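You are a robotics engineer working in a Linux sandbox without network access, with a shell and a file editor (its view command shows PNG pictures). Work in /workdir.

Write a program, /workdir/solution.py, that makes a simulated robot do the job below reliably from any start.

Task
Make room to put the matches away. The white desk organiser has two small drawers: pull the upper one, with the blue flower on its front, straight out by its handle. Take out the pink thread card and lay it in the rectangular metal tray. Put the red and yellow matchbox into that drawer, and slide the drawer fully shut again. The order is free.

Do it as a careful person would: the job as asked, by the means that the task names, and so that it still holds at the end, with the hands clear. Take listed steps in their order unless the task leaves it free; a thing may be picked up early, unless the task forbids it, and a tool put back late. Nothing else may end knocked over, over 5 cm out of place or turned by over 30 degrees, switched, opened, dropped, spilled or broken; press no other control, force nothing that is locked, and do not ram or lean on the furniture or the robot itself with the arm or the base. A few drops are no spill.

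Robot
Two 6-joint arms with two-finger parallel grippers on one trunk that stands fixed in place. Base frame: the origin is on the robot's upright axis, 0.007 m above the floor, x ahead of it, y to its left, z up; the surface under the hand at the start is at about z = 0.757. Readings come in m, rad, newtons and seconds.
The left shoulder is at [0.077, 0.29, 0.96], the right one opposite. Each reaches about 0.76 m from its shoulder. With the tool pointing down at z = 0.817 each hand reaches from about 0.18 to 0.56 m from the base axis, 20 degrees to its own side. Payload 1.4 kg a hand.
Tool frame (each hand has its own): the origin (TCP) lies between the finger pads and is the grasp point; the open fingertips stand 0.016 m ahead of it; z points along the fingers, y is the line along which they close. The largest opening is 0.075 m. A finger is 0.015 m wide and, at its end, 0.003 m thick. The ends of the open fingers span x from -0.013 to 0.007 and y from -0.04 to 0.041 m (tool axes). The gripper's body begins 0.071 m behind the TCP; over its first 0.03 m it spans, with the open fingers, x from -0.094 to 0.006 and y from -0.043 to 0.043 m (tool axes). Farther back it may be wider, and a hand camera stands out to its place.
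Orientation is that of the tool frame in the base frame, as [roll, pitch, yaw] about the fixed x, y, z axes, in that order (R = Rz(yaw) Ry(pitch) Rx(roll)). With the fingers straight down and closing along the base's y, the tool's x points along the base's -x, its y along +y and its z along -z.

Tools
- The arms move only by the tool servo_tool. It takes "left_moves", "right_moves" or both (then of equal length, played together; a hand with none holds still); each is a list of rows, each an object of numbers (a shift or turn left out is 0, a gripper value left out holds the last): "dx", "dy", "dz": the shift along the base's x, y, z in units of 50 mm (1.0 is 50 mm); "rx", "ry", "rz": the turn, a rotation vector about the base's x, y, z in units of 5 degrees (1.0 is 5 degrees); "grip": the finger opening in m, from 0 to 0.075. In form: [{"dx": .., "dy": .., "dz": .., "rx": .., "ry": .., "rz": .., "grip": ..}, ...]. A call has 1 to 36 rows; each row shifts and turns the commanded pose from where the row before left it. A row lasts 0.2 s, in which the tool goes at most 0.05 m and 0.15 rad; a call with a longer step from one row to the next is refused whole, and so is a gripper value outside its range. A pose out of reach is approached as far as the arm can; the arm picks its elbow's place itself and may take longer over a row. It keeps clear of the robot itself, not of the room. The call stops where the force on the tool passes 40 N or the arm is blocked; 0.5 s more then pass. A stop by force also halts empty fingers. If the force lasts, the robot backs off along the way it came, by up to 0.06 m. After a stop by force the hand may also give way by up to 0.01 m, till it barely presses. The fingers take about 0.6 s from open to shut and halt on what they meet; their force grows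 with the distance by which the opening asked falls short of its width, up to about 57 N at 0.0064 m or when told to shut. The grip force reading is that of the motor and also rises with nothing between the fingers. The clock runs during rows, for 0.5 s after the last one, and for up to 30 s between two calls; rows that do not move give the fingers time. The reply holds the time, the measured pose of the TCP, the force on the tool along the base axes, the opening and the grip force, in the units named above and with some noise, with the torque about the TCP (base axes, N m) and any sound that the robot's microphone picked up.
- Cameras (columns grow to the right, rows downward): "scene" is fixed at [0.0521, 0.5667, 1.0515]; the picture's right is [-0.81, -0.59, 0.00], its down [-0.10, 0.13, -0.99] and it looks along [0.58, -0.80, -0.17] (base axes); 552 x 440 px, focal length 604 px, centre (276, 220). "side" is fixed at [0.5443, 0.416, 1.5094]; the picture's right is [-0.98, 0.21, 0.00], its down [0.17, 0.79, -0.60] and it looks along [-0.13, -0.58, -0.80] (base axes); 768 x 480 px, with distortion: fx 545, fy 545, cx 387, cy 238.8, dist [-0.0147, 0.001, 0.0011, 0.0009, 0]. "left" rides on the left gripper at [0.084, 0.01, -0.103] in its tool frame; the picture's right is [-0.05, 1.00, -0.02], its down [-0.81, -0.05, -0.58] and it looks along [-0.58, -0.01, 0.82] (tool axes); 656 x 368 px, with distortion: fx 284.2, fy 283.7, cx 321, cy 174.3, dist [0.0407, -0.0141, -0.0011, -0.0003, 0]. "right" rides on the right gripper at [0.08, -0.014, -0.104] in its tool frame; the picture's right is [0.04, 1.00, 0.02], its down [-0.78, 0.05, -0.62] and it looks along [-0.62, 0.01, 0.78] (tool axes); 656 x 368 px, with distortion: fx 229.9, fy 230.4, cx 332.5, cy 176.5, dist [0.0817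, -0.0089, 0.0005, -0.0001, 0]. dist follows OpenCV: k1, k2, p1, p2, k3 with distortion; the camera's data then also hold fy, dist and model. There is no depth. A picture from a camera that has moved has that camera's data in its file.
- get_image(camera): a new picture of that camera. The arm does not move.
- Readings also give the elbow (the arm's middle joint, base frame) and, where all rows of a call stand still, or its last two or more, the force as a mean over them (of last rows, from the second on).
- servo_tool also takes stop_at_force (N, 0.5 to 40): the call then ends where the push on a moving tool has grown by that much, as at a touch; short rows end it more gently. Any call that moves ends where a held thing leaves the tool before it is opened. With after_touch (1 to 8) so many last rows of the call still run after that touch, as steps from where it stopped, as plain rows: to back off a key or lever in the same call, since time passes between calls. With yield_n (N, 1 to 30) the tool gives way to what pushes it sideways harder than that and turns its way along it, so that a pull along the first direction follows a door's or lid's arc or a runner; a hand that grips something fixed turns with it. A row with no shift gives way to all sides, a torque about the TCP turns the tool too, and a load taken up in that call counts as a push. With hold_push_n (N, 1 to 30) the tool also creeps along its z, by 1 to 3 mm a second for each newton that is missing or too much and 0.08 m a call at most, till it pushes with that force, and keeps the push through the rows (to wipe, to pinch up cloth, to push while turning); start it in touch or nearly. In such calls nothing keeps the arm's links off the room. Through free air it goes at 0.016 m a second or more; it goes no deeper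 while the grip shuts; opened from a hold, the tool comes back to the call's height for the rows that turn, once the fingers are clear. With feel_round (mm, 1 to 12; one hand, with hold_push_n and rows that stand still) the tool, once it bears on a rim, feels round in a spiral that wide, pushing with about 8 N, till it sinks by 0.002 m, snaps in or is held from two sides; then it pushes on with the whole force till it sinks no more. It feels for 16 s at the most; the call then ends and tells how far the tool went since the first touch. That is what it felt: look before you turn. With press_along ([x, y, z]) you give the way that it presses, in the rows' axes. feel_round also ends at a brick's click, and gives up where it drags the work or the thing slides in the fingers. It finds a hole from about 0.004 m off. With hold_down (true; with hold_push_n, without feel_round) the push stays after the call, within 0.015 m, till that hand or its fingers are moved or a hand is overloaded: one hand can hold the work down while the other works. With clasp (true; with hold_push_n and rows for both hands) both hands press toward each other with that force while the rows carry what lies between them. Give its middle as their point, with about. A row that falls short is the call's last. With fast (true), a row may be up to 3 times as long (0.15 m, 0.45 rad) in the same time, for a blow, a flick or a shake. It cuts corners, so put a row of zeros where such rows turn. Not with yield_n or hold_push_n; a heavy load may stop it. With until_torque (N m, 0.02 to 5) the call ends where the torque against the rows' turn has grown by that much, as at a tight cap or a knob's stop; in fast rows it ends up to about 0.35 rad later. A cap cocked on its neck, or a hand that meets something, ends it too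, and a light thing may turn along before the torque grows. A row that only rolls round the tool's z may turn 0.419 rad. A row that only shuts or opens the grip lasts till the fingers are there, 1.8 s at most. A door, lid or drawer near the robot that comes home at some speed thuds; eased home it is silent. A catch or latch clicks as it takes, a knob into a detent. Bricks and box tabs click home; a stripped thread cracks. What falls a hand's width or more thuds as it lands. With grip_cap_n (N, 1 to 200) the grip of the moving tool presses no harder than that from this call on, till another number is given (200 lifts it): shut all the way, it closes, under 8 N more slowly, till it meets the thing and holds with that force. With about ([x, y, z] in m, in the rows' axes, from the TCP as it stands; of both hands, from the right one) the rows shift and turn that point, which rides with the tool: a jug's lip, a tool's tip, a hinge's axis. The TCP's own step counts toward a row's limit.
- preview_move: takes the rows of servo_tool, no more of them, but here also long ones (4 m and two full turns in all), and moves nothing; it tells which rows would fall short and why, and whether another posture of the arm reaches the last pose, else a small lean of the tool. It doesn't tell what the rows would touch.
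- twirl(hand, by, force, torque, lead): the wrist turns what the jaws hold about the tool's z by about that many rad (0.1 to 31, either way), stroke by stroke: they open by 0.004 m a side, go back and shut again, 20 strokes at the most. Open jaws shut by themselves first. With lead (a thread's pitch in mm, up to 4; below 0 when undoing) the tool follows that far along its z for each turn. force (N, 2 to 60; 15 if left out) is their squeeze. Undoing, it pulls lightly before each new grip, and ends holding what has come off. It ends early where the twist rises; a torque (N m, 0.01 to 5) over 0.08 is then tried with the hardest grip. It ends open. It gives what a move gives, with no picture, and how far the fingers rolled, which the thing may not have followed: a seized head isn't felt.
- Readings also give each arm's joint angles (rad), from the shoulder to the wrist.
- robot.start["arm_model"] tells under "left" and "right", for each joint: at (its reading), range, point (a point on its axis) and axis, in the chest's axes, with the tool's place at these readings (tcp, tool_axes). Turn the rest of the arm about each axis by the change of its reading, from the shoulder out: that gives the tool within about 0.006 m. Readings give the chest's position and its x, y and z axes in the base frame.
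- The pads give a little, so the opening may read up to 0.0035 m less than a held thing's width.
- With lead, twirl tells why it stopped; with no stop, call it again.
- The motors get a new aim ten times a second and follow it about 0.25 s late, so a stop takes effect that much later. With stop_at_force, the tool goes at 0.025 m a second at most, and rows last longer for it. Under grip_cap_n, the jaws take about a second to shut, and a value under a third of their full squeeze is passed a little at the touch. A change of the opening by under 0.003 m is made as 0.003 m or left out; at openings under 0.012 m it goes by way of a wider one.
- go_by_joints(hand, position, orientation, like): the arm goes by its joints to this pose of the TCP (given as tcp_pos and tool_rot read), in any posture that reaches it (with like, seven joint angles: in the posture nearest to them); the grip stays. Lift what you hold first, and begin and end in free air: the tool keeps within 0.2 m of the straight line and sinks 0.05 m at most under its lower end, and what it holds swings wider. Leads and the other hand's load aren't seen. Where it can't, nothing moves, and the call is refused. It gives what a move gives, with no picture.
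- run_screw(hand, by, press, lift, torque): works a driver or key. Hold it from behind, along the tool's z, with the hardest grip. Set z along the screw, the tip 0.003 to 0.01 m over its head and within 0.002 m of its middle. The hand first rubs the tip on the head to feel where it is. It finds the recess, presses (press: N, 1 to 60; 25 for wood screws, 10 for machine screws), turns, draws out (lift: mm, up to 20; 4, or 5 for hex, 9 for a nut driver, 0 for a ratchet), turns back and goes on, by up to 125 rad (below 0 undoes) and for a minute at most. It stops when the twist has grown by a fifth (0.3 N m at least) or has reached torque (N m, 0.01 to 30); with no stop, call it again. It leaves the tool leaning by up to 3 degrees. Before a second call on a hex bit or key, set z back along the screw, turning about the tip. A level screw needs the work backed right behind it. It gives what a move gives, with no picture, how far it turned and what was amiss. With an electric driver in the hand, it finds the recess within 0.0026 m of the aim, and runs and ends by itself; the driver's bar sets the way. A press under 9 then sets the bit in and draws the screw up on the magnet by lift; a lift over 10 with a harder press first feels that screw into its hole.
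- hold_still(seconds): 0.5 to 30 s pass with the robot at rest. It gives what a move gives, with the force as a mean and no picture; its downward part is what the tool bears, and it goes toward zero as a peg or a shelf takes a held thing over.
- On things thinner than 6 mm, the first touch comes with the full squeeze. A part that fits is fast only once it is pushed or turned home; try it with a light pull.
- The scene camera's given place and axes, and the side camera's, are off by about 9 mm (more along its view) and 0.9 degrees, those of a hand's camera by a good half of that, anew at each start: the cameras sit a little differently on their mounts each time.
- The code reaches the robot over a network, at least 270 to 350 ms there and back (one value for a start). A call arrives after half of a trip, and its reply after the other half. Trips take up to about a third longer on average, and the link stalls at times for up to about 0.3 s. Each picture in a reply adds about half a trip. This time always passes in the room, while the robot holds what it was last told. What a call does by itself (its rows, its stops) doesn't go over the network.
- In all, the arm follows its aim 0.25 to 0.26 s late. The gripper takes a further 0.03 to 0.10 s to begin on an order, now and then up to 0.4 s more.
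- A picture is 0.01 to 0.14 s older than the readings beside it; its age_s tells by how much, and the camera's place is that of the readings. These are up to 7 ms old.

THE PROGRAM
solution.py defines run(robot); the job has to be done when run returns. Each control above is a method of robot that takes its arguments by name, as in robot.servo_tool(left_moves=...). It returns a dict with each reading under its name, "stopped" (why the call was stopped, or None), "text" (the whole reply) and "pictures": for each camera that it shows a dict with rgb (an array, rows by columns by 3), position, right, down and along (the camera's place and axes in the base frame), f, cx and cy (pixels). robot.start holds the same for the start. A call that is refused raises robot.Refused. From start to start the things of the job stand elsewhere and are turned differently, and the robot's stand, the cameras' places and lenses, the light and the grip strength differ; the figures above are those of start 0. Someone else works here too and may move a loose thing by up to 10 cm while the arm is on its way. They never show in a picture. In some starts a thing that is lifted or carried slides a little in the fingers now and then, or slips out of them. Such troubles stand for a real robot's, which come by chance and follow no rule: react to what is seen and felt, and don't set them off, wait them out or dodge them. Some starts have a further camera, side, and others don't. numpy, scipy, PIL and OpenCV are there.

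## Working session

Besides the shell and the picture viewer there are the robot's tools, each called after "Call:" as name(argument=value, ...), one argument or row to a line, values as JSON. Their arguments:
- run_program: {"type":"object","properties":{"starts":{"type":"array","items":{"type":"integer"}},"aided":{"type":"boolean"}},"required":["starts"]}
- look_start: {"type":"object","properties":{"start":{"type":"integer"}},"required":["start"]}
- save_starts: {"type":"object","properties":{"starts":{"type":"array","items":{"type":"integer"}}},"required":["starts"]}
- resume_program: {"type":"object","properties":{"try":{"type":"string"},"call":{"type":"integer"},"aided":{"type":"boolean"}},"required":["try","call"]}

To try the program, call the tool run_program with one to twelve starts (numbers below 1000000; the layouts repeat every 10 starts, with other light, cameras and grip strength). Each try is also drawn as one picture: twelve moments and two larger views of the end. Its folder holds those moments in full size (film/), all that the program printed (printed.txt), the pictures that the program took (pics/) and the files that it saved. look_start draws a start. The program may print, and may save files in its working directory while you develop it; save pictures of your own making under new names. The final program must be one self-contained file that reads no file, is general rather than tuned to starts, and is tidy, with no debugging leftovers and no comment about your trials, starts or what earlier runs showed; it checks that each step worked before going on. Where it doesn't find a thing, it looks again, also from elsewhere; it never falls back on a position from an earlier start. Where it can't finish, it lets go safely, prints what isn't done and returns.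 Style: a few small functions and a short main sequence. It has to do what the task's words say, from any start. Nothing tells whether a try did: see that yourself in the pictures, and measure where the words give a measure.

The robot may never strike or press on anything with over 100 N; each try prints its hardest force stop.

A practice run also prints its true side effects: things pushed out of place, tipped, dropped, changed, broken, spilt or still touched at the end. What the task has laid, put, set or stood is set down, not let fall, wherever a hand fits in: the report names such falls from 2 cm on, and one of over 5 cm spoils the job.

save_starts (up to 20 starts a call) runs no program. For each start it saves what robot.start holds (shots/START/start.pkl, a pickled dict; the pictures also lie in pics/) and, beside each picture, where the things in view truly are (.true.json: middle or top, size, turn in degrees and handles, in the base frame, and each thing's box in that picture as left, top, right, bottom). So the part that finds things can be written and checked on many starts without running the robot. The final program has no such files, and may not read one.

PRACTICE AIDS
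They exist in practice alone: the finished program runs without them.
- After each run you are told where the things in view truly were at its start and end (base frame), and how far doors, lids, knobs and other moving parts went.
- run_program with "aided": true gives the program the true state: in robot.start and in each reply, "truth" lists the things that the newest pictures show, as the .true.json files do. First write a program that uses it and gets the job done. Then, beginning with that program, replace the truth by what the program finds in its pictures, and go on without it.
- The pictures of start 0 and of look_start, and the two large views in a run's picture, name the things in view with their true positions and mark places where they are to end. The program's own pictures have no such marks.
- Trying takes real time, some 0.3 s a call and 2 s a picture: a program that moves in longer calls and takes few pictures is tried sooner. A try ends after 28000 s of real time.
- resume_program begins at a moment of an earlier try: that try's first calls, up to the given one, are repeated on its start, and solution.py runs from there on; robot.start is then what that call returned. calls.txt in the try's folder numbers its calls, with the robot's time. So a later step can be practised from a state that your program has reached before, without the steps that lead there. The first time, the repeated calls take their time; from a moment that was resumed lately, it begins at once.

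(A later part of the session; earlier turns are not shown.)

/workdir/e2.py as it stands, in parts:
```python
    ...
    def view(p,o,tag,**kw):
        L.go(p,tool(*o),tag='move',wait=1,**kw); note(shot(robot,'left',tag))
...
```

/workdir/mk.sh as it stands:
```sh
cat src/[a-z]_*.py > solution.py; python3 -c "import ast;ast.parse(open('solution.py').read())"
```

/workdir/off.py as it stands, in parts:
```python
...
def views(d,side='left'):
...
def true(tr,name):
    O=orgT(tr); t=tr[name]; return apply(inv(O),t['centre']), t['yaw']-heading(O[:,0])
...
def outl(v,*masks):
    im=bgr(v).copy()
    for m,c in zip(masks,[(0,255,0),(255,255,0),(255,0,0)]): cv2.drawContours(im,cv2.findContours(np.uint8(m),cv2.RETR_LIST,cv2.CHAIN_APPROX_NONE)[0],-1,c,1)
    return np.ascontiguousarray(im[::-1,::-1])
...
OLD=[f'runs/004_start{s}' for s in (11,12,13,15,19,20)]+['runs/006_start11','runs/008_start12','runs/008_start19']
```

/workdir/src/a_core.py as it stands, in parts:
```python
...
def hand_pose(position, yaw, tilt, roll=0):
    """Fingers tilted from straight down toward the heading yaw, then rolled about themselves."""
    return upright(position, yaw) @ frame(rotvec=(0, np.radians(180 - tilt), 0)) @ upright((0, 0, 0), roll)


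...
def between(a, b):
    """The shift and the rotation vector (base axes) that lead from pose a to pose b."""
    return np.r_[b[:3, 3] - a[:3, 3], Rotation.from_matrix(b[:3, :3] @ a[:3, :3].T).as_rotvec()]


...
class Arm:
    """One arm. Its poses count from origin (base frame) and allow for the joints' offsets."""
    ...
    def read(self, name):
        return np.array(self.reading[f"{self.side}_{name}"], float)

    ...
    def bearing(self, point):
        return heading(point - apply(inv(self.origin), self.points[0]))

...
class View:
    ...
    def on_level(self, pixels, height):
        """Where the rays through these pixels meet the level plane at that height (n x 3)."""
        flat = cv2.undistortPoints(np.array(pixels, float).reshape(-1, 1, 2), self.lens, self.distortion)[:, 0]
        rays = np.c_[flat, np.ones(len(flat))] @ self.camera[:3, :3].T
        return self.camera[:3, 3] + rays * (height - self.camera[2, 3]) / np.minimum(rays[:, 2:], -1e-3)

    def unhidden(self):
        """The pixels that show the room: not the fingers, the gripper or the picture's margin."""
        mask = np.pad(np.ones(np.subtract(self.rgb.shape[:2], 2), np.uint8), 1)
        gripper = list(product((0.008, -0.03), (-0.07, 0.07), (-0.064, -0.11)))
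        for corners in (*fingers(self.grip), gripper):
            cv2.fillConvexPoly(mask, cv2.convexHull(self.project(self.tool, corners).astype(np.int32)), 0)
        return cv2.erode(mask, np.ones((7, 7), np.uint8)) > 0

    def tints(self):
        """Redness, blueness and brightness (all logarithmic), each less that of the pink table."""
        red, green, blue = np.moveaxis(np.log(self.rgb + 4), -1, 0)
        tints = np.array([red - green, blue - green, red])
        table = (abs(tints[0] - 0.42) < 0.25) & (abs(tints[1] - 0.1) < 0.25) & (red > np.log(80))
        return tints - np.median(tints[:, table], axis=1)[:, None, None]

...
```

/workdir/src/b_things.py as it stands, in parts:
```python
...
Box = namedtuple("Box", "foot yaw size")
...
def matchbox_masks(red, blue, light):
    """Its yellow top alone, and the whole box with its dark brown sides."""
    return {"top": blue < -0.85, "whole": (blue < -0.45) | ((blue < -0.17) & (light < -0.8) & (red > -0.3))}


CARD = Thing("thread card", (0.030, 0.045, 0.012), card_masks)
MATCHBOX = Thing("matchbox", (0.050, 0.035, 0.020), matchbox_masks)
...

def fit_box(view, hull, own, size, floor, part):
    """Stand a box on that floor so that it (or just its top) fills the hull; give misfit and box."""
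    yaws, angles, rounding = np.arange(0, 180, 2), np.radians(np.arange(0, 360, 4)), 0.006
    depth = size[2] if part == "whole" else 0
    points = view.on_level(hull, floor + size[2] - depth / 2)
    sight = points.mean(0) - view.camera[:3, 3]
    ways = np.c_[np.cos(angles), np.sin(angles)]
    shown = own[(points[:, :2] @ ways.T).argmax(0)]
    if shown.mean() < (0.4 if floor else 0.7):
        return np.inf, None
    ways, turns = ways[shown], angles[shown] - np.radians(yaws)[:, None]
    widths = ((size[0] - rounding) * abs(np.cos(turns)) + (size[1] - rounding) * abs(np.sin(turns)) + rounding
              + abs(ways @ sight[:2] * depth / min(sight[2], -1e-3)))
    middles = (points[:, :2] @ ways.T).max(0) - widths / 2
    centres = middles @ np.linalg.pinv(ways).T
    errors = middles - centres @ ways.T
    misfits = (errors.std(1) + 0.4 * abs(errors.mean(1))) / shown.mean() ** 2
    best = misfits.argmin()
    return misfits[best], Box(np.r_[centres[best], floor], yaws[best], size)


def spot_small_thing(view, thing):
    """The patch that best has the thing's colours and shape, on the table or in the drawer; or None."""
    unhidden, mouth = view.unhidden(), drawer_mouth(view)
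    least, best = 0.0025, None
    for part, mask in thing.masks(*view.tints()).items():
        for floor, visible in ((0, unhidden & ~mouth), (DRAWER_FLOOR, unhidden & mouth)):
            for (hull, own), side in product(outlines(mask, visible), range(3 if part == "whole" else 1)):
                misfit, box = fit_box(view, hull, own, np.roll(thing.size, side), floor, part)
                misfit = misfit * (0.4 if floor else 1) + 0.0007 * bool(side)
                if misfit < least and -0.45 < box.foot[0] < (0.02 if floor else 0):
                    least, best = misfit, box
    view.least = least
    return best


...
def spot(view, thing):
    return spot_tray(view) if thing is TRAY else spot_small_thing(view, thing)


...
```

```bash
cd /workdir && tail -n +30 runs/010_start11/say.txt | cut -c1-130 | head -110
```

```text
29 L pull/ease t54 tip (-18 -16 81) lag (0 1 -5) F (-4 2 4) g23.7 0.0  
30 L pull/ease t55 tip (-4 -14 83) lag (0 0 -6) F (-4 2 3) g23.7 0.0  
31 L pull/set_grip t57 tip (-3 -15 82) lag (-0 1 -5) F (-2 0 1) g3.9 35.4  
32 L pull/ease t59 tip (-22 -18 82) lag (-7 4 -5) F (5 -3 0) g3.9 34.5  
33 L pull/ease t61 tip (-71 -17 81) lag (-8 6 -4) F (5 -2 0) g3.9 34.8  
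34 L pull/ease t63 tip (-89 -16 81) lag (-8 7 -4) F (5 -4 1) g3.9 34.5  
35 L pull/set_grip t65 tip (-89 -17 81) lag (-8 7 -4) F (1 -0 1) g29.9 0.0  
36 L slide_drawer/pull t68 tip (-134 6 143) lag (3 -0 6) F (-1 -1 -5) g29.9 0.2  
37 R open_drawer/slide_drawer t72 tip (66 -214 75) lag (2 2 12) F (0 1 -3) g0.0 40.6  
38 R open_drawer/slide_drawer t74 tip (-87 -292 169) lag (-5 -0 -2) F (4 3 0) g0.0 40.1  
39 L inspect_drawer/travel t77 tip (-107 0 146) lag (1 -0 -1) F (-7 2 -2) g74.7 0.1  
40 TRACK [-1.6 -0.4 -0.2 -0.3  0.5 -0.8]
40 OPENING 84.5 0.0844
41 R slide_drawer/park t83 tip (-358 -617 222) lag (-0 -1 2) F (-1 2 -3) g0.0 40.5  
42 L bring/set_grip t84 tip (-105 -1 146) lag (1 -0 -1) F (-4 2 -1) g74.7 0.1  
43 L look_at/travel t87 tip (-85 -0 179) lag (3 0 0) F (-8 2 -4) g74.7 0.0  
44 SPOT thread card (-48 24 52) 12 h12 q1.25 true (-46 24 58) 12 tilt 0
45 L drag/travel t91 tip (-50 24 121) lag (2 0 -4) F (-4 0 -0) g0.0 0.2  
46 L drag/ease t92 tip (-46 23 97) lag (1 1 -8) F (-2 -0 3) g0.0 37.8  
47 L drag/ease t94 tip (-46 24 76) lag (-1 1 -6) F (-1 -1 2) g0.0 38.0  
48 L drag/ease t95 tip (-47 24 66) lag (-1 1 -7) F (0 1 1) g0.0 38.4  
49 L drag/press_down t98 tip (-49 23 64) lag (-9 3 -12) F (-6 2 2) g0.0 38.4  
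50 L pick/drag t100 tip (-48 5 65) lag (-6 -3 -12) F (-5 4 3) g0.0 37.9  
51 L pick/drag t102 tip (-48 1 97) lag (4 -1 8) F (-1 0 -3) g0.0 38.5  
52 L bring/set_grip t104 tip (-48 0 98) lag (4 -0 7) F (3 -0 -1) g75.0 0.1  
53 L look_at/travel t107 tip (-85 -3 182) lag (3 3 -3) F (-6 2 -3) g75.0 0.1  
54 SPOT thread card (-46 8 52) 12 h12 q0.93 true (-45 8 58) 12 tilt 0
55 L pick/travel t110 tip (-46 6 110) lag (2 3 -5) F (3 -2 2) g64.6 0.1  
56 SPOT thread card (-45 8 52) 12 h12 q0.22 true (-45 8 58) 12 tilt 0
57 L pick/ease t113 tip (-41 8 85) lag (-0 4 -8) F (-2 -1 3) g64.6 0.0  
58 L pick/ease t114 tip (-43 9 65) lag (-0 3 -7) F (0 -0 2) g64.6 0.1  
59 L pick/ease t116 tip (-44 9 53) lag (0 2 -7) F (-4 1 2) g64.6 0.0  
60 L pick/set_grip t118 tip (-43 9 53) lag (-0 2 -7) F (-2 -1 1) g45.3 8.2  
61 L bring/pick t120 tip (-47 9 96) lag (4 -0 10) F (0 1 -3) g45.1 8.1  
62 L look_at/travel t124 tip (-248 -31 126) lag (1 -1 -1) F (-3 1 0) g45.1 7.5  
63 SPOT tray (-108 -230 4) 0 h16 q0.00 true (-107 -223 8) 2 tilt 0
64 L look_at/travel t127 tip (-154 -198 132) lag (4 4 -3) F (-11 8 -3) g45.1 8.0  
65 SPOT tray (-112 -222 4) 12 h16 q0.00 true (-107 -223 8) 2 tilt 0
66 L lay/travel t130 tip (-113 -225 49) lag (2 1 -3) F (-7 6 1) g45.1 7.8  
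67 L lay/ease t131 tip (-110 -224 38) lag (2 2 -6) F (-2 1 1) g45.1 7.7  
68 L lay/ease t132 tip (-109 -225 21) lag (-0 3 -9) F (0 -1 3) g45.1 8.0  
69 L lay/ease t134 tip (-109 -225 8) lag (-1 5 -11) F (1 -2 4) g45.1 6.9  
70 L lay/set_grip t135 tip (-109 -224 8) lag (-2 4 -11) F (-3 1 4) g59.1 0.1  
71 L bring/lay t137 tip (-114 -221 36) lag (4 -2 10) F (1 0 -3) g59.1 0.0  
72 L bring/set_grip t139 tip (-114 -221 36) lag (3 -2 10) F (1 -1 -2) g75.0 0.0  
73 L look_at/travel t141 tip (-157 -189 133) lag (4 2 -3) F (-10 8 -3) g75.0 0.0  
74 SPOT thread card (-107 -229 0) 142 h12 q1.34 true (-113 -224 10) 142 tilt 0
75 L look_at/travel t143 tip (-152 -197 131) lag (4 3 -6) F (-10 8 -2) g75.0 0.1  
76 SPOT tray (-104 -230 4) 4 h16 q0.00 true (-108 -224 8) 2 tilt 0
77 L bring/set_grip t145 tip (-152 -197 131) lag (4 3 -6) F (-6 5 -1) g75.0 0.1  
78 L look_at/travel t147 tip (-250 -34 125) lag (2 2 0) F (3 -3 0) g75.0 0.2  
79 SPOT matchbox (-124 -6 0) 140 h20 q0.68 true (-121 -6 10) 140 tilt 0
80 L look_at/travel t150 tip (-178 11 126) lag (2 1 -1) F (-4 1 -1) g75.0 0.0  
81 SPOT matchbox (-123 -5 0) 142 h20 q0.65 true (-121 -6 10) 140 tilt 0
82 L pick/travel t153 tip (-140 6 43) lag (3 -0 -1) F (-6 -0 1) g75.0 0.1  
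83 SPOT matchbox (-113 -8 0) 142 h20 q2.15 true (-121 -6 10) 140 tilt 0
84 L pick/ease t155 tip (-129 3 30) lag (5 0 -1) F (-6 1 1) g75.0 0.0  
85 L pick/ease t156 tip (-122 2 20) lag (0 1 -7) F (-1 -1 3) g75.0 0.0  
86 L pick/ease t158 tip (-113 -4 1) lag (2 -4 -6) F (-6 4 6) g75.0 0.0  
87 L pick/set_grip t162 tip (-109 -9 1) lag (-2 1 -6) F (-3 0 1) g34.7 7.5  
88 L bring/pick t164 tip (-134 1 36) lag (7 2 6) F (-1 -1 -3) g34.7 8.1  
89 L lay/travel t168 tip (-45 -3 108) lag (3 3 -3) F (-6 1 -0) g34.7 8.0  
90 L lay/ease t169 tip (-41 -0 86) lag (1 4 -7) F (1 -2 2) g34.7 7.9  
91 L lay/ease t171 tip (-34 -1 75) lag (-6 5 -17) F (-1 -0 4) g34.7 7.9  
92 L lay/ease t172 tip (-35 -1 59) lag (-13 6 -22) F (1 -1 7) g34.7 7.9  
93 L lay/set_grip t174 tip (-34 -1 57) lag (-14 6 -20) F (0 -0 4) g48.8 0.0  
94 L bring/lay t176 tip (-48 1 97) lag (5 -1 8) F (-0 -0 -2) g48.8 0.0  
95 L bring/set_grip t178 tip (-47 1 99) lag (5 -1 7) F (-1 0 -2) g74.7 0.1  
96 L look_at/travel t181 tip (-83 -3 181) lag (1 3 -2) F (-9 2 -3) g74.7 0.2  
97 SPOT matchbox (-22 -1 52) 90 h20 q2.28 true (-57 -4 78) 2 tilt 53
98 L inspect_drawer/travel t184 tip (-109 -2 145) lag (3 2 -0) F (-5 1 -1) g74.7 0.1  
99 TRACK [12.5  0.2 -0.1 -0.3  0.4 -2.8]
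99 OPENING 77.5 0.078
100 R shut_drawer/slide_drawer t191 tip (71 -212 86) lag (-3 0 -4) F (-8 -4 3) g0.0 40.6  
101 R slide_drawer/ease t192 tip (69 -212 72) lag (-4 0 -7) F (-2 -0 2) g0.0 40.8  
102 R slide_drawer/ease t194 tip (69 -211 61) lag (-5 -0 -12) F (-3 -3 3) g0.0 40.5  
103 R slide_drawer/press_down t197 tip (66 -212 53) lag (-87 -40 -142) F (-7 -3 16) g0.0 40.3  
104 L slide_drawer/push t201 tip (-110 -17 65) lag (3 2 -2) F (-0 0 -0) g20.7 0.0  
105 L push/ease t202 tip (-95 -15 64) lag (4 2 -3) F (-2 1 3) g0.0 0.0  
106 L push/ease t204 tip (-58 -15 65) lag (6 2 -5) F (-5 1 4) g0.0 0.6  
107 L push/ease t206 tip (-18 -12 65) lag (13 -1 -7) F (-12 2 5) g0.0 0.6  
108 L push/ease t210 tip (-17 -11 65) lag (30 -5 -9) F (-23 2 10) g0.0 1.0  
109 L slide_drawer/push t214 tip (-135 6 143) lag (5 -0 5) F (2 -2 -3) g0.0 0.1  
110 R shut_drawer/slide_drawer t218 tip (68 -213 77) lag (-0 1 10) F (-0 0 -2) g0.0 40.2  
111 R shut_drawer/slide_drawer t221 tip (-85 -289 168) lag (-7 -3 -1) F (5 2 -2) g0.0 41.0  
112 L inspect_drawer/travel t224 tip (-110 -2 147) lag (4 2 -2) F (-6 2 -1) g75.0 0.1  
113 TRACK [ 6.8  1.6  0.2 -0.2  0.3 -2.6]
113 OPENING 23.5 0.0245
114 R shut_drawer/slide_drawer t227 tip (70 -210 88) lag (-3 -2 -6) F (-9 -3 2) g0.0 40.3  
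115 R slide_drawer/ease t229 tip (69 -210 70) lag (-4 -4 -7) F (-6 -3 4) g0.0 40.6  
116 R slide_drawer/ease t230 tip (69 -210 61) lag (-5 -5 -11) F (0 0 3) g0.0 40.7  
117 R slide_drawer/press_down t233 tip (65 -210 48) lag (-119 -59 -170) F (-4 -2 19) g0.0 40.5  
118 L slide_drawer/push t238 tip (-55 -18 67) lag (2 3 -4) F (-1 -1 0) g10.8 0.0  
119 L push/ease t239 tip (-41 -15 63) lag (3 3 -4) F (-3 2 1) g0.0 13.2  
120 L push/ease t241 tip (-26 -14 64) lag (4 2 -4) F (-3 1 3) g0.0 13.0  
121 L push/ease t242 tip (-24 -14 63) lag (18 -0 -5) F (-17 2 7) g0.0 12.9  
122 L push/ease t246 tip (-22 -14 63) lag (40 -3 -5) F (-31 0 12) g0.0 13.4  
123 L slide_drawer/push t250 tip (-135 6 142) lag (4 -1 7) F (-2 -0 -2) g0.0 13.0  
124 R shut_drawer/slide_drawer t255 tip (70 -211 81) lag (-2 -1 6) F (2 1 -3) g0.0 40.6  
125 R shut_drawer/slide_drawer t257 tip (-88 -289 168) lag (-5 -3 -1) F (5 2 -3) g0.0 40.5  
126 L inspect_drawer/travel t260 tip (-108 -1 146) lag (3 1 -2) F (-7 2 -1) g75.0 0.0  
127 TRACK [-2.5 -3.  -0.  -0.2  0.1 -1.2]
127 OPENING 23.0 0.024
128 R shut_drawer/slide_drawer t264 tip (70 -211 85) lag (-2 -1 -3) F (-8 -4 2) g0.0 40.6  
129 R slide_drawer/ease t265 tip (68 -212 68) lag (-2 -0 -2) F (-3 -2 2) g0.0 40.9  
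130 R slide_drawer/ease t266 tip (70 -211 61) lag (-4 -1 -6) F (-4 -2 4) g0.0 41.3  
131 R slide_drawer/press_down t270 tip (71 -213 59) lag (0 0 0) F (-12 -5 7) g0.0 40.9 !! stopped in row 12 (right hand): the arm 
132 R shut_drawer/slide_drawer t272 tip (64 -215 63) lag (4 2 23) F (4 2 -4) g0.0 40.3  
133 R shut_drawer/slide_drawer t274 tip (-96 -292 153) lag (3 -0 13) F (4 2 -2) g0.0 40.0  
134 L inspect_drawer/travel t276 tip (-111 -2 147) lag (6 2 -2) F (-7 3 -1) g75.0 0.0  
```

```bash
cd /workdir && grep -n "SPOT match" runs/010_start15/say.txt | cut -c1-130; tail -12 runs/010_start15/say.txt
```

```text
73:71 SPOT matchbox (-280 -31 0) 98 h20 q0.85 true (-279 -30 10) 97 tilt 0
75:73 SPOT matchbox (-278 -34 0) 96 h20 q1.45 true (-279 -30 10) 97 tilt 0
77:75 SPOT matchbox (-275 -34 0) 98 h20 q1.54 true (-279 -30 10) 97 tilt 0
82:80 SPOT matchbox (-277 -33 0) 98 h20 q1.42 true (-279 -30 10) 97 tilt 0
84:82 SPOT matchbox (-274 -34 0) 98 h20 q1.57 true (-279 -30 10) 97 tilt 0
89:87 SPOT matchbox (-277 -33 0) 98 h20 q1.28 true (-279 -30 10) 97 tilt 0
91:89 SPOT matchbox (-275 -34 0) 98 h20 q1.61 true (-279 -30 10) 97 tilt 0
96:94 SPOT matchbox (-277 -33 0) 98 h20 q1.47 true (-279 -30 10) 97 tilt 0
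98:96 SPOT matchbox (-275 -34 0) 98 h20 q1.39 true (-279 -30 10) 97 tilt 0
103:101 SPOT matchbox (-277 -33 0) 96 h20 q1.43 true (-279 -30 10) 97 tilt 0
105:103 SPOT matchbox (-275 -34 0) 98 h20 q1.78 true (-279 -30 10) 97 tilt 0
110:108 SPOT matchbox (-277 -33 0) 98 h20 q1.53 true (-279 -30 10) 97 tilt 0
112:110 SPOT matchbox (-275 -34 0) 98 h20 q1.67 true (-279 -30 10) 97 tilt 0
117:115 SPOT matchbox (-277 -33 0) 98 h20 q1.41 true (-279 -30 10) 97 tilt 0
119:117 SPOT matchbox (-274 -34 0) 98 h20 q1.49 true (-279 -30 10) 97 tilt 0
124:122 SPOT matchbox (-277 -33 0) 98 h20 q1.36 true (-279 -30 10) 97 tilt 0
126:124 SPOT matchbox (-274 -34 0) 98 h20 q1.48 true (-279 -30 10) 97 tilt 0
115 SPOT matchbox (-277 -33 0) 98 h20 q1.41 true (-279 -30 10) 97 tilt 0
116 L pick/travel t189 tip (-280 -32 47) lag (0 0 0) F (-1 1 3) g74.9 0.2 !!  left hand out of reach, approached as far as the arm can: row 7 (row 7: the arm would meet the robot's body; short by 0.007 m and 0.052 rad)
117 SPOT matchbox (-274 -34 0) 98 h20 q1.49 true (-279 -30 10) 97 tilt 0
118 L pick/ease t191 tip (-280 -31 46) lag (0 0 0) F (-0 1 2) g74.9 0.2 !!  left hand out of reach, approached as far as the arm can: row 1 (row 1: the arm would meet the robot's body; short by 0.006 m and 0.017 rad)
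119 L bring/pick t192 tip (-280 -31 46) lag (0 0 0) F (-0 0 2) g74.9 0.0 !!  left hand out of reach, approached as far as the arm can: row 1 (row 1: the arm would meet the robot's body; short by 0.011 m and 0.017 rad)
120 L bring/set_grip t193 tip (-280 -31 46) lag (0 0 0) F (0 1 2) g74.9 0.0  
121 L look_at/travel t195 tip (-330 -13 121) lag (2 -0 5) F (-1 -0 -2) g74.9 0.1  
122 SPOT matchbox (-277 -33 0) 98 h20 q1.36 true (-279 -30 10) 97 tilt 0
123 L pick/travel t198 tip (-277 -33 49) lag (0 0 0) F (-0 -0 2) g74.9 0.2 !!  left hand out of reach, approached as far as the arm can: row 7 (row 7: the arm would meet the robot's body; short by 0.007 m and 0.052 rad)
124 SPOT matchbox (-274 -34 0) 98 h20 q1.48 true (-279 -30 10) 97 tilt 0
125 L pick/ease t200 tip (-277 -33 49) lag (0 0 0) F (1 0 1) g74.9 0.1 !!  left hand out of reach, approached as far as the arm can: row 1 (row 1: the arm would meet the robot's body; short by 0.006 m and 0.017 rad)
126 L bring/pick t201 tip (-277 -33 49) lag (0 0 0) F (0 0 3) g74.9 0.1 !!  left hand out of reach, approached as far as the arm can: row 1 (row 1: the arm would meet the robot's body; short by 0.012 m and 0.017 rad)
```

View /workdir/runs/010_start11/film.png

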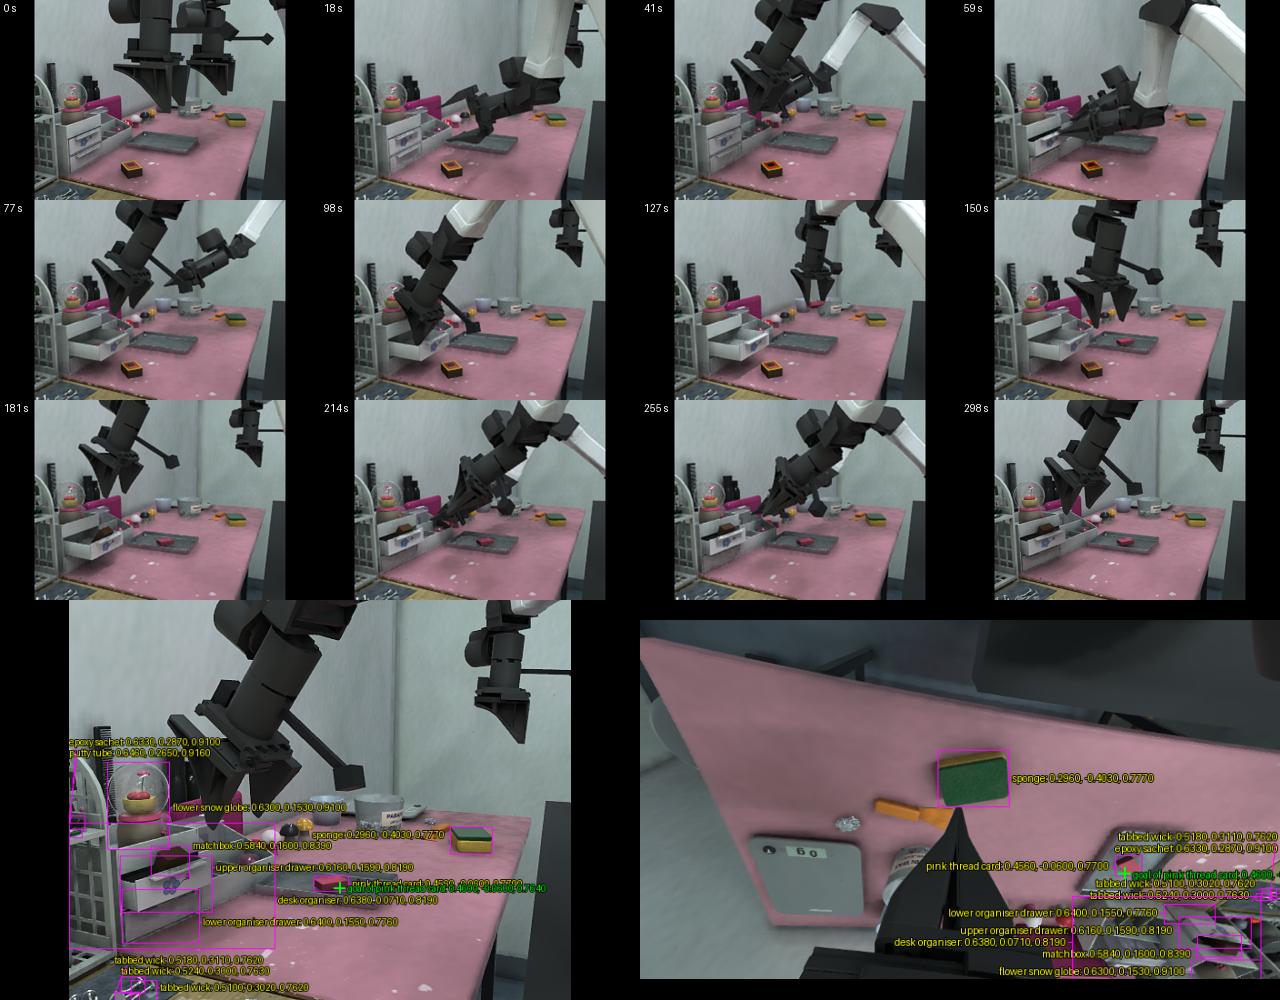

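```bash
cd /workdir && cat mont.py; cat > t15.py <<'E'
from off import *
ims=[]
for d,ks in (('runs/010_start11',(83,97,65)),('runs/010_start15',(75,))):
    arm,V=views(d)
    for v in V:
        if v.k in ks:
            m=matchbox_masks(*v.tints()); ims.append(outl(v,m['top']&v.unhidden(),m['whole']&v.unhidden(),v.unhidden()))
cv2.imwrite('v/a.png',np.vstack([np.hstack(ims[:2]),np.hstack(ims[2:])]))
E
python3 t15.py
```

```text
import cv2,sys,numpy as np
def mont(files,out,cols=2,scale=1.0,labels=None):
    ims=[cv2.imread(f) if isinstance(f,str) else f for f in files]
    ims=[cv2.resize(i,None,fx=scale,fy=scale,interpolation=cv2.INTER_CUBIC if scale>1 else cv2.INTER_AREA) for i in ims]
    h=max(i.shape[0] for i in ims);w=max(i.shape[1] for i in ims)
    rows=(len(ims)+cols-1)//cols
    M=np.zeros((rows*h,cols*w,3),np.uint8)
    for k,i in enumerate(ims):
        i=i.copy()
        lab=labels[k] if labels else (files[k][-34:] if isinstance(files[k],str) else str(k))
        cv2.putText(i,lab,(3,14),0,0.45,(0,255,255),1)
        M[k//cols*h:k//cols*h+i.shape[0],k%cols*w:k%cols*w+i.shape[1]]=i
    cv2.imwrite(out,M)
if __name__=='__main__':
    mont(sys.argv[4:],sys.argv[1],int(sys.argv[2]),float(sys.argv[3]))
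```

View /workdir/v/a.png

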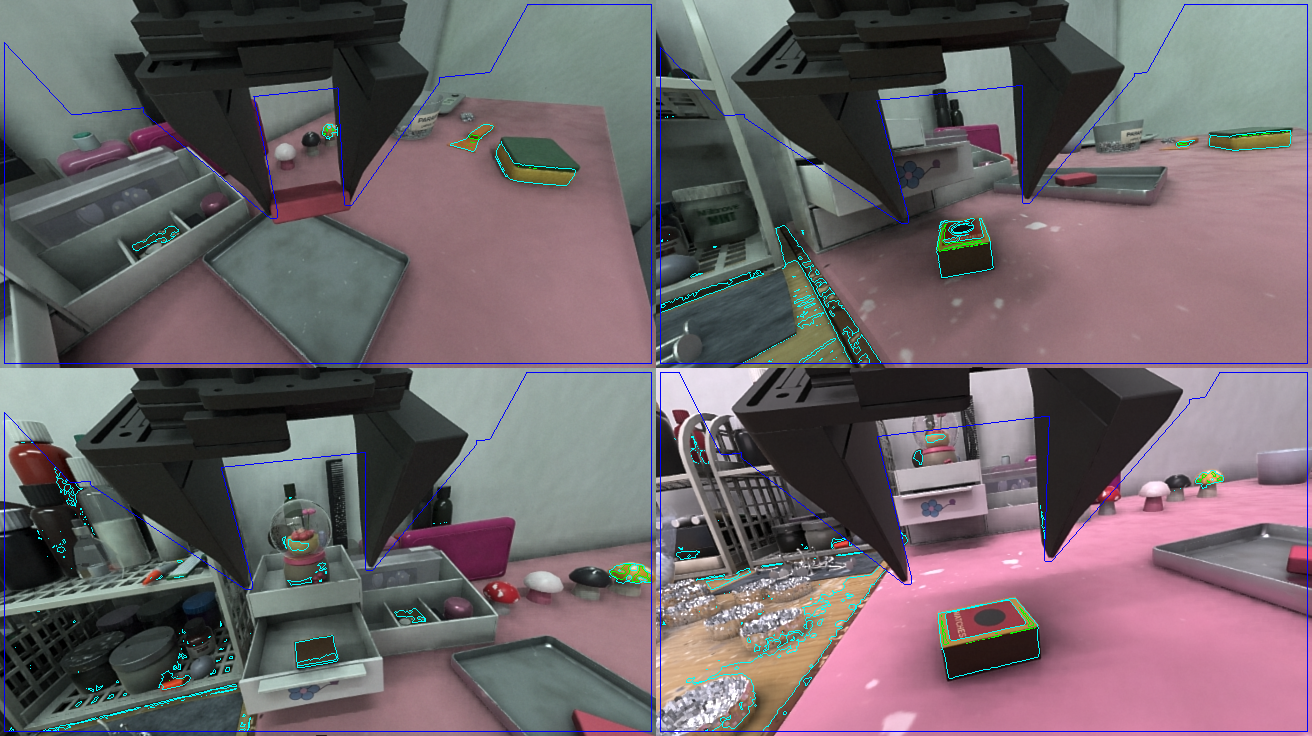

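```bash
cd /workdir && grep -l preview *.py; grep -h -i -A3 preview runs/*/calls.txt | head -10; python3 - <<'E'
s=open('src/b_things.py').read()
old=s[s.index("def fit_box("):s.index("def spot_small_thing(")]
new='''def fit_box(view, hull, own, size, floor, part):
    """Stand a box on that floor so that it (or just its top) fills the hull; give misfit and box."""
    yaws, angles, rounding = np.arange(0, 180, 2), np.radians(np.arange(0, 360, 4)), 0.006
    ways = np.c_[np.cos(angles), np.sin(angles)]
    levels = [floor + size[2]] + [floor] * (part == "whole")
    reaches = np.array([view.on_level(hull, level)[:, :2] @ ways.T for level in levels])
    shown = own[reaches[0].argmax(0)]
    if shown.mean() < (0.4 if floor else 0.7):
        return np.inf, None
    ways, turns = ways[shown], angles[shown] - np.radians(yaws)[:, None]
    widths = (size[0] - rounding) * abs(np.cos(turns)) + (size[1] - rounding) * abs(np.sin(turns)) + rounding
    middles = reaches.max(1).min(0)[shown] - widths / 2
    centres = middles @ np.linalg.pinv(ways).T
    errors = middles - centres @ ways.T
    misfits = (errors.std(1) + 0.4 * abs(errors.mean(1))) / shown.mean() ** 2
    best = misfits.argmin()
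    return misfits[best], Box(np.r_[centres[best], floor], yaws[best], size)


'''
s=s.replace(old,new)
open('src/b_things.py','w').write(s)
E
cat > t11.py <<'E'
from off import *
ds=sys.argv[1:] or OLD+sorted(glob.glob('runs/009*')+glob.glob('runs/010*'))
for d in ds:
    arm,V=(oldviews if d in OLD else views)(d); o=d[5:]
    for i,v in enumerate(V):
        if d not in OLD and 'look_at' not in v.tag and 'pick' not in v.tag: continue
        for name,th in (('matchbox',MATCHBOX),('pink thread card',CARD)):
            b=spot(v,th)
            if b:
                p,y=true(v.tr,name) if name in v.tr else (np.zeros(3),0); e=(b.foot-p)[:2]*1000
                o+=f'|{i}{name[0]}{"D" if b.foot[2] else ""}{"H" if "pick" in v.tag else ""} q{v.least*1000:.1f}{"" if b.size[2]==min(b.size) else " SIDE"} {e[0]:.0f},{e[1]:.0f},{(b.yaw-y)%180-90:.0f}'
    print(o)
E
python3 t11.py runs/009* runs/010_start1[134]
```

```text
009_start11|9pD q0.8 1,0,-2
009_start12|9pD q0.5 7,2,-0|12p q0.8 -0,-8,-0|13p q0.8 0,-8,-0|14m q0.6 -3,-2,1|14p q1.0 -2,-13,-0|15m q0.4 -3,-2,1|15p q0.9 -4,-12,-0|16mD q0.2 5,2,-0
009_start13|9pD q0.6 7,-10,-2
010_start11|9pD q1.4 -3,0,-0|10pD q1.0 -3,0,-0|11pDH q1.1 -2,0,-0|12m q0.8 -3,-2,2|14p q1.3 6,-4,-0|15p q1.2 6,-4,-0|16m q0.7 -2,0,-0|17m q0.6 2,-0,-2|17p q1.7 4,-10,2|18mH q1.8 2,3,2|19mD q2.2 33,3,88
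010_start13|9pD q1.1 -4,1,-0|10pDH q1.2 -5,-1,-0|11m q0.6 -3,3,2|15p q1.2 8,-10,1|16p q1.1 9,-5,1|17m q0.5 -0,4,2|18m q0.9 2,1,-0|20m q1.4 3,-0,2|21m q0.8 1,-0,-0|22mH q0.6 -2,-0,-0|22pH q1.8 13,-11,-3|23mD q0.5 -1,0,-1
010_start14|9pD q1.0 -4,1,-2|10pDH q1.1 -4,1,0|13p q1.2 7,-14,0|14p q1.0 7,-13,0|15m q1.2 2,-5,0|16m q1.0 2,-3,0|16p q2.1 4,-17,2|17mH q0.8 -1,-2,0|18mD q0.4 -2,0,0
```

```bash
cd /workdir && cat src/a_core.py > solution.py && cat >> solution.py <<'E'

def run(robot):
    import time
    a=Arm(robot,'left')
    def pv(*poses):
        last=a.aim; rows=[]
        for p in poses:
            s=between(last,p); last=p
            rows.append(dict(zip(("dx", "dy", "dz", "rx", "ry", "rz"),np.r_[s[:3] / 0.05, np.degrees(s[3:]) / 5].tolist())))
        return robot.preview_move(left_moves=rows)
    f=open('say.txt','w')
    for x in (0.40,0.31):
        r=pv(hand_pose((x,0.18,0.82),0,36),hand_pose((x,0.18,0.775),0,36))
        print({k:v for k,v in r.items() if k!='pictures'},file=f)
    for y in (0.25,0.18,0.1,0.0,-0.1):
      for x in (0.24,0.28,0.32,0.36):
        o=f'{x} {y}: '
        for dy in (-30,0,30):
          for t in (36,30,22,14):
            yaw=a.bearing(np.array([x,y,0]))+dy
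            P=[hand_pose((x,y,z),yaw,t) for z in (0.815,0.775)]
            if not a.reaches(*(inv(a.origin)@p for p in P)): o+='j'; continue
            r=pv(*P); o+='B' if 'body' in r['text'] else 's' if 'short by' in r['text'] else '.'
          o+=' '
        print(o,file=f)
    f.close()
E
```

```text
(no output)
```

Call:
run_program(
  starts=[15],
  aided=true,
)

```text
start 15: the program ran to its end; ended at 90 s after 237 calls; force stops 0; side effects: none; picture: runs/011_start15/film.png
truly, at the start (base frame, m): upper organiser drawer middle [0.644, 0.191, 0.817], slid to 0.0 (shut 0.0, open 0.085); pink thread card middle [0.637, 0.185, 0.816], turned -82.0 degrees; candle tray top [0.302, -0.053, 0.763], turned -173.0 degrees; matchbox middle [0.313, 0.181, 0.769], turned -176.0 degrees; cooling tray middle [0.302, -0.053, 0.767], turned -173.0 degrees; foil mould middle [0.297, 0.321, 0.762], turned 5.0 degrees; foil mould middle [0.379, 0.336, 0.762], turned -53.0 degrees; foil mould middle [0.406, 0.383, 0.762], turned -69.0 degrees; foil mould middle [0.467, 0.371, 0.762], turned 111.0 degrees; foil mould middle [0.4, 0.465, 0.762], turned -80.0 degrees; wax-filled foil mould middle [0.348, 0.503, 0.762], turned 91.0 degrees; foil mould middle [0.481, 0.415, 0.762], turned 17.0 degrees; foil mould middle [0.451, 0.457, 0.762], turned 53.0 degrees; tabbed wick middle [0.53, 0.342, 0.76], turned 152.0 degrees; foil mould middle [0.386, 0.519, 0.762], turned 126.0 degrees; tabbed wick middle [0.544, 0.34, 0.762], turned -10.0 degrees
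truly, at the end (base frame, m): upper organiser drawer middle [0.644, 0.191, 0.817], slid to 0.0 (shut 0.0, open 0.085); pink thread card middle [0.637, 0.185, 0.816], turned -82.0 degrees; candle tray top [0.302, -0.053, 0.763], turned -173.0 degrees; matchbox middle [0.313, 0.181, 0.769], turned -176.0 degrees; cooling tray middle [0.302, -0.053, 0.767], turned -173.0 degrees; foil mould middle [0.297, 0.321, 0.762], turned 5.0 degrees; foil mould middle [0.379, 0.336, 0.762], turned -53.0 degrees; foil mould middle [0.406, 0.383, 0.762], turned -69.0 degrees; foil mould middle [0.467, 0.371, 0.762], turned 111.0 degrees; foil mould middle [0.4, 0.465, 0.762], turned -80.0 degrees; wax-filled foil mould middle [0.348, 0.503, 0.762], turned 91.0 degrees; foil mould middle [0.481, 0.415, 0.762], turned 17.0 degrees; foil mould middle [0.451, 0.457, 0.762], turned 53.0 degrees; tabbed wick middle [0.53, 0.342, 0.76], turned 152.0 degrees; foil mould middle [0.386, 0.519, 0.762], turned 126.0 degrees; tabbed wick middle [0.544, 0.34, 0.762], turned -10.0 degrees
truly, parts that move: upper organiser drawer slides from 0 (shut) to 85 (open) mm: 0 at the start, 0 to 0 on the way, 0 at the end
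```

```bash
cd /workdir && sh mk.sh; cat runs/011_start15/say.txt
```

```text
{'stopped': None, 'text': 'every row is in reach', 'every row is in reach': '', 'truth': [{'name': 'upper organiser drawer', 'centre': [0.644, 0.191, 0.817], 'handles': [[0.588, 0.195, 0.841]], 'moves': 'slides', 'axis': [-1.0, 0.06, 0.0], 'now': 0.0, 'shut_open': [0.0, 0.085]}, {'name': 'pink thread card', 'centre': [0.637, 0.185, 0.816], 'size': [0.045, 0.03, 0.012], 'yaw': -82.0, 'tilt': 0, 'foot_top_z': [0.81, 0.822]}, {'name': 'candle tray', 'top': [0.302, -0.053, 0.763], 'size': [0.184, 0.124], 'yaw': -173.0}, {'name': 'matchbox', 'centre': [0.313, 0.181, 0.769], 'size': [0.035, 0.05, 0.02], 'yaw': -176.0, 'tilt': 0, 'foot_top_z': [0.759, 0.779]}, {'name': 'cooling tray', 'centre': [0.302, -0.053, 0.767], 'size': [0.19, 0.13, 0.016], 'yaw': -173.0, 'tilt': 0, 'foot_top_z': [0.759, 0.775]}, {'name': 'foil mould', 'centre': [0.297, 0.321, 0.762], 'size': [0.039, 0.039, 0.014], 'yaw': 5.0, 'tilt': 0, 'foot_top_z': [0.755, 0.769]}, {'name': 'foil mould', 'centre': [0.379, 0.336, 0.762], 'size': [0.039, 0.039, 0.014], 'yaw': -53.0, 'tilt': 0, 'foot_top_z': [0.755, 0.769]}, {'name': 'foil mould', 'centre': [0.406, 0.383, 0.762], 'size': [0.039, 0.039, 0.014], 'yaw': -69.0, 'tilt': 0, 'foot_top_z': [0.755, 0.769]}, {'name': 'foil mould', 'centre': [0.467, 0.371, 0.762], 'size': [0.039, 0.039, 0.014], 'yaw': 111.0, 'tilt': 0, 'foot_top_z': [0.755, 0.769]}, {'name': 'foil mould', 'centre': [0.4, 0.465, 0.762], 'size': [0.039, 0.039, 0.014], 'yaw': -80.0, 'tilt': 0, 'foot_top_z': [0.755, 0.769]}, {'name': 'wax-filled foil mould', 'centre': [0.348, 0.503, 0.762], 'size': [0.039, 0.039, 0.014], 'yaw': 91.0, 'tilt': 0, 'foot_top_z': [0.755, 0.769]}, {'name': 'foil mould', 'centre': [0.481, 0.415, 0.762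], 'size': [0.039, 0.039, 0.014], 'yaw': 17.0, 'tilt': 0, 'foot_top_z': [0.755, 0.769]}, {'name': 'foil mould', 'centre': [0.451, 0.457, 0.762], 'size': [0.039, 0.039, 0.014], 'yaw': 53.0, 'tilt': 0, 'foot_top_z': [0.755, 0.769]}, {'name': 'tabbed wick', 'centre': [0.53, 0.342, 0.76], 'size': [0.015, 0.013, 0.029], 'yaw': 152.0, 'tilt': 103, 'foot_top_z': [0.748, 0.772]}, {'name': 'foil mould', 'centre': [0.386, 0.519, 0.762], 'size': [0.039, 0.039, 0.014], 'yaw': 126.0, 'tilt': 0, 'foot_top_z': [0.755, 0.769]}, {'name': 'tabbed wick', 'centre': [0.544, 0.34, 0.762], 'size': [0.013, 0.013, 0.024], 'yaw': -10.0, 'tilt': 97, 'foot_top_z': [0.752, 0.771]}]}
{'stopped': None, 'text': "left hand would fall short: row 1, 2 (row 1: the arm would meet the robot's body; short by 0.003 m and 0.017 rad; no clear posture reaches the last pose from here; it does with the tool turned by [-0.157, 0.192, -0.105] rad about the base axes)", 'left hand would fall short': "row 1, 2 (row 1: the arm would meet the robot's body; short by 0.003 m and 0.017 rad; no clear posture reaches the last pose from here; it does with the tool turned by [-0.157, 0.192, -0.105] rad about the base axes)", 'truth': [{'name': 'upper organiser drawer', 'centre': [0.644, 0.191, 0.817], 'handles': [[0.588, 0.195, 0.841]], 'moves': 'slides', 'axis': [-1.0, 0.06, 0.0], 'now': 0.0, 'shut_open': [0.0, 0.085]}, {'name': 'pink thread card', 'centre': [0.637, 0.185, 0.816], 'size': [0.045, 0.03, 0.012], 'yaw': -82.0, 'tilt': 0, 'foot_top_z': [0.81, 0.822]}, {'name': 'candle tray', 'top': [0.302, -0.053, 0.763], 'size': [0.184, 0.124], 'yaw': -173.0}, {'name': 'matchbox', 'centre': [0.313, 0.181, 0.769], 'size': [0.035, 0.05, 0.02], 'yaw': -176.0, 'tilt': 0, 'foot_top_z': [0.759, 0.779]}, {'name': 'cooling tray', 'centre':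 [0.302, -0.053, 0.767], 'size': [0.19, 0.13, 0.016], 'yaw': -173.0, 'tilt': 0, 'foot_top_z': [0.759, 0.775]}, {'name': 'foil mould', 'centre': [0.297, 0.321, 0.762], 'size': [0.039, 0.039, 0.014], 'yaw': 5.0, 'tilt': 0, 'foot_top_z': [0.755, 0.769]}, {'name': 'foil mould', 'centre': [0.379, 0.336, 0.762], 'size': [0.039, 0.039, 0.014], 'yaw': -53.0, 'tilt': 0, 'foot_top_z': [0.755, 0.769]}, {'name': 'foil mould', 'centre': [0.406, 0.383, 0.762], 'size': [0.039, 0.039, 0.014], 'yaw': -69.0, 'tilt': 0, 'foot_top_z': [0.755, 0.769]}, {'name': 'foil mould', 'centre': [0.467, 0.371, 0.762], 'size': [0.039, 0.039, 0.014], 'yaw': 111.0, 'tilt': 0, 'foot_top_z': [0.755, 0.769]}, {'name': 'foil mould', 'centre': [0.4, 0.465, 0.762], 'size': [0.039, 0.039, 0.014], 'yaw': -80.0, 'tilt': 0, 'foot_top_z': [0.755, 0.769]}, {'name': 'wax-filled foil mould', 'centre': [0.348, 0.503, 0.762], 'size': [0.039, 0.039, 0.014], 'yaw': 91.0, 'tilt': 0, 'foot_top_z': [0.755, 0.769]}, {'name': 'foil mould', 'centre': [0.481, 0.415, 0.762], 'size': [0.039, 0.039, 0.014], 'yaw': 17.0, 'tilt': 0, 'foot_top_z': [0.755, 0.769]}, {'name': 'foil mould', 'centre': [0.451, 0.457, 0.762], 'size': [0.039, 0.039, 0.014], 'yaw': 53.0, 'tilt': 0, 'foot_top_z': [0.755, 0.769]}, {'name': 'tabbed wick', 'centre': [0.53, 0.342, 0.76], 'size': [0.015, 0.013, 0.029], 'yaw': 152.0, 'tilt': 103, 'foot_top_z': [0.748, 0.772]}, {'name': 'foil mould', 'centre': [0.386, 0.519, 0.762], 'size': [0.039, 0.039, 0.014], 'yaw': 126.0, 'tilt': 0, 'foot_top_z': [0.755, 0.769]}, {'name': 'tabbed wick', 'centre': [0.544, 0.34, 0.762], 'size': [0.013, 0.013, 0.024], 'yaw': -10.0, 'tilt': 97, 'foot_top_z': [0.752, 0.771]}]}
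0.24 0.25: jBBB jjBB jBBB 
0.28 0.25: .... BBB. BBB. 
0.32 0.25: .... .... .... 
0.36 0.25: .... .... .... 
0.24 0.18: .... jBBB BBBB 
0.28 0.18: .... BBB. BBB. 
0.32 0.18: .... .... .... 
0.36 0.18: .... .... .... 
0.24 0.1: ...s BBss BBss 
0.28 0.1: ...s ..ss Bsss 
0.32 0.1: ...s ...s ssss 
0.36 0.1: .... .... ss.. 
0.24 0.0: ssss ssss ssss 
0.28 0.0: ssss ssss ssss 
0.32 0.0: ssss ssss ssss 
0.36 0.0: ssss ssss ssss 
0.24 -0.1: ssss ssss ssss 
0.28 -0.1: ssss ssss ssss 
0.32 -0.1: ssss ssss ssss 
0.36 -0.1: ssss ssss ssss 
```

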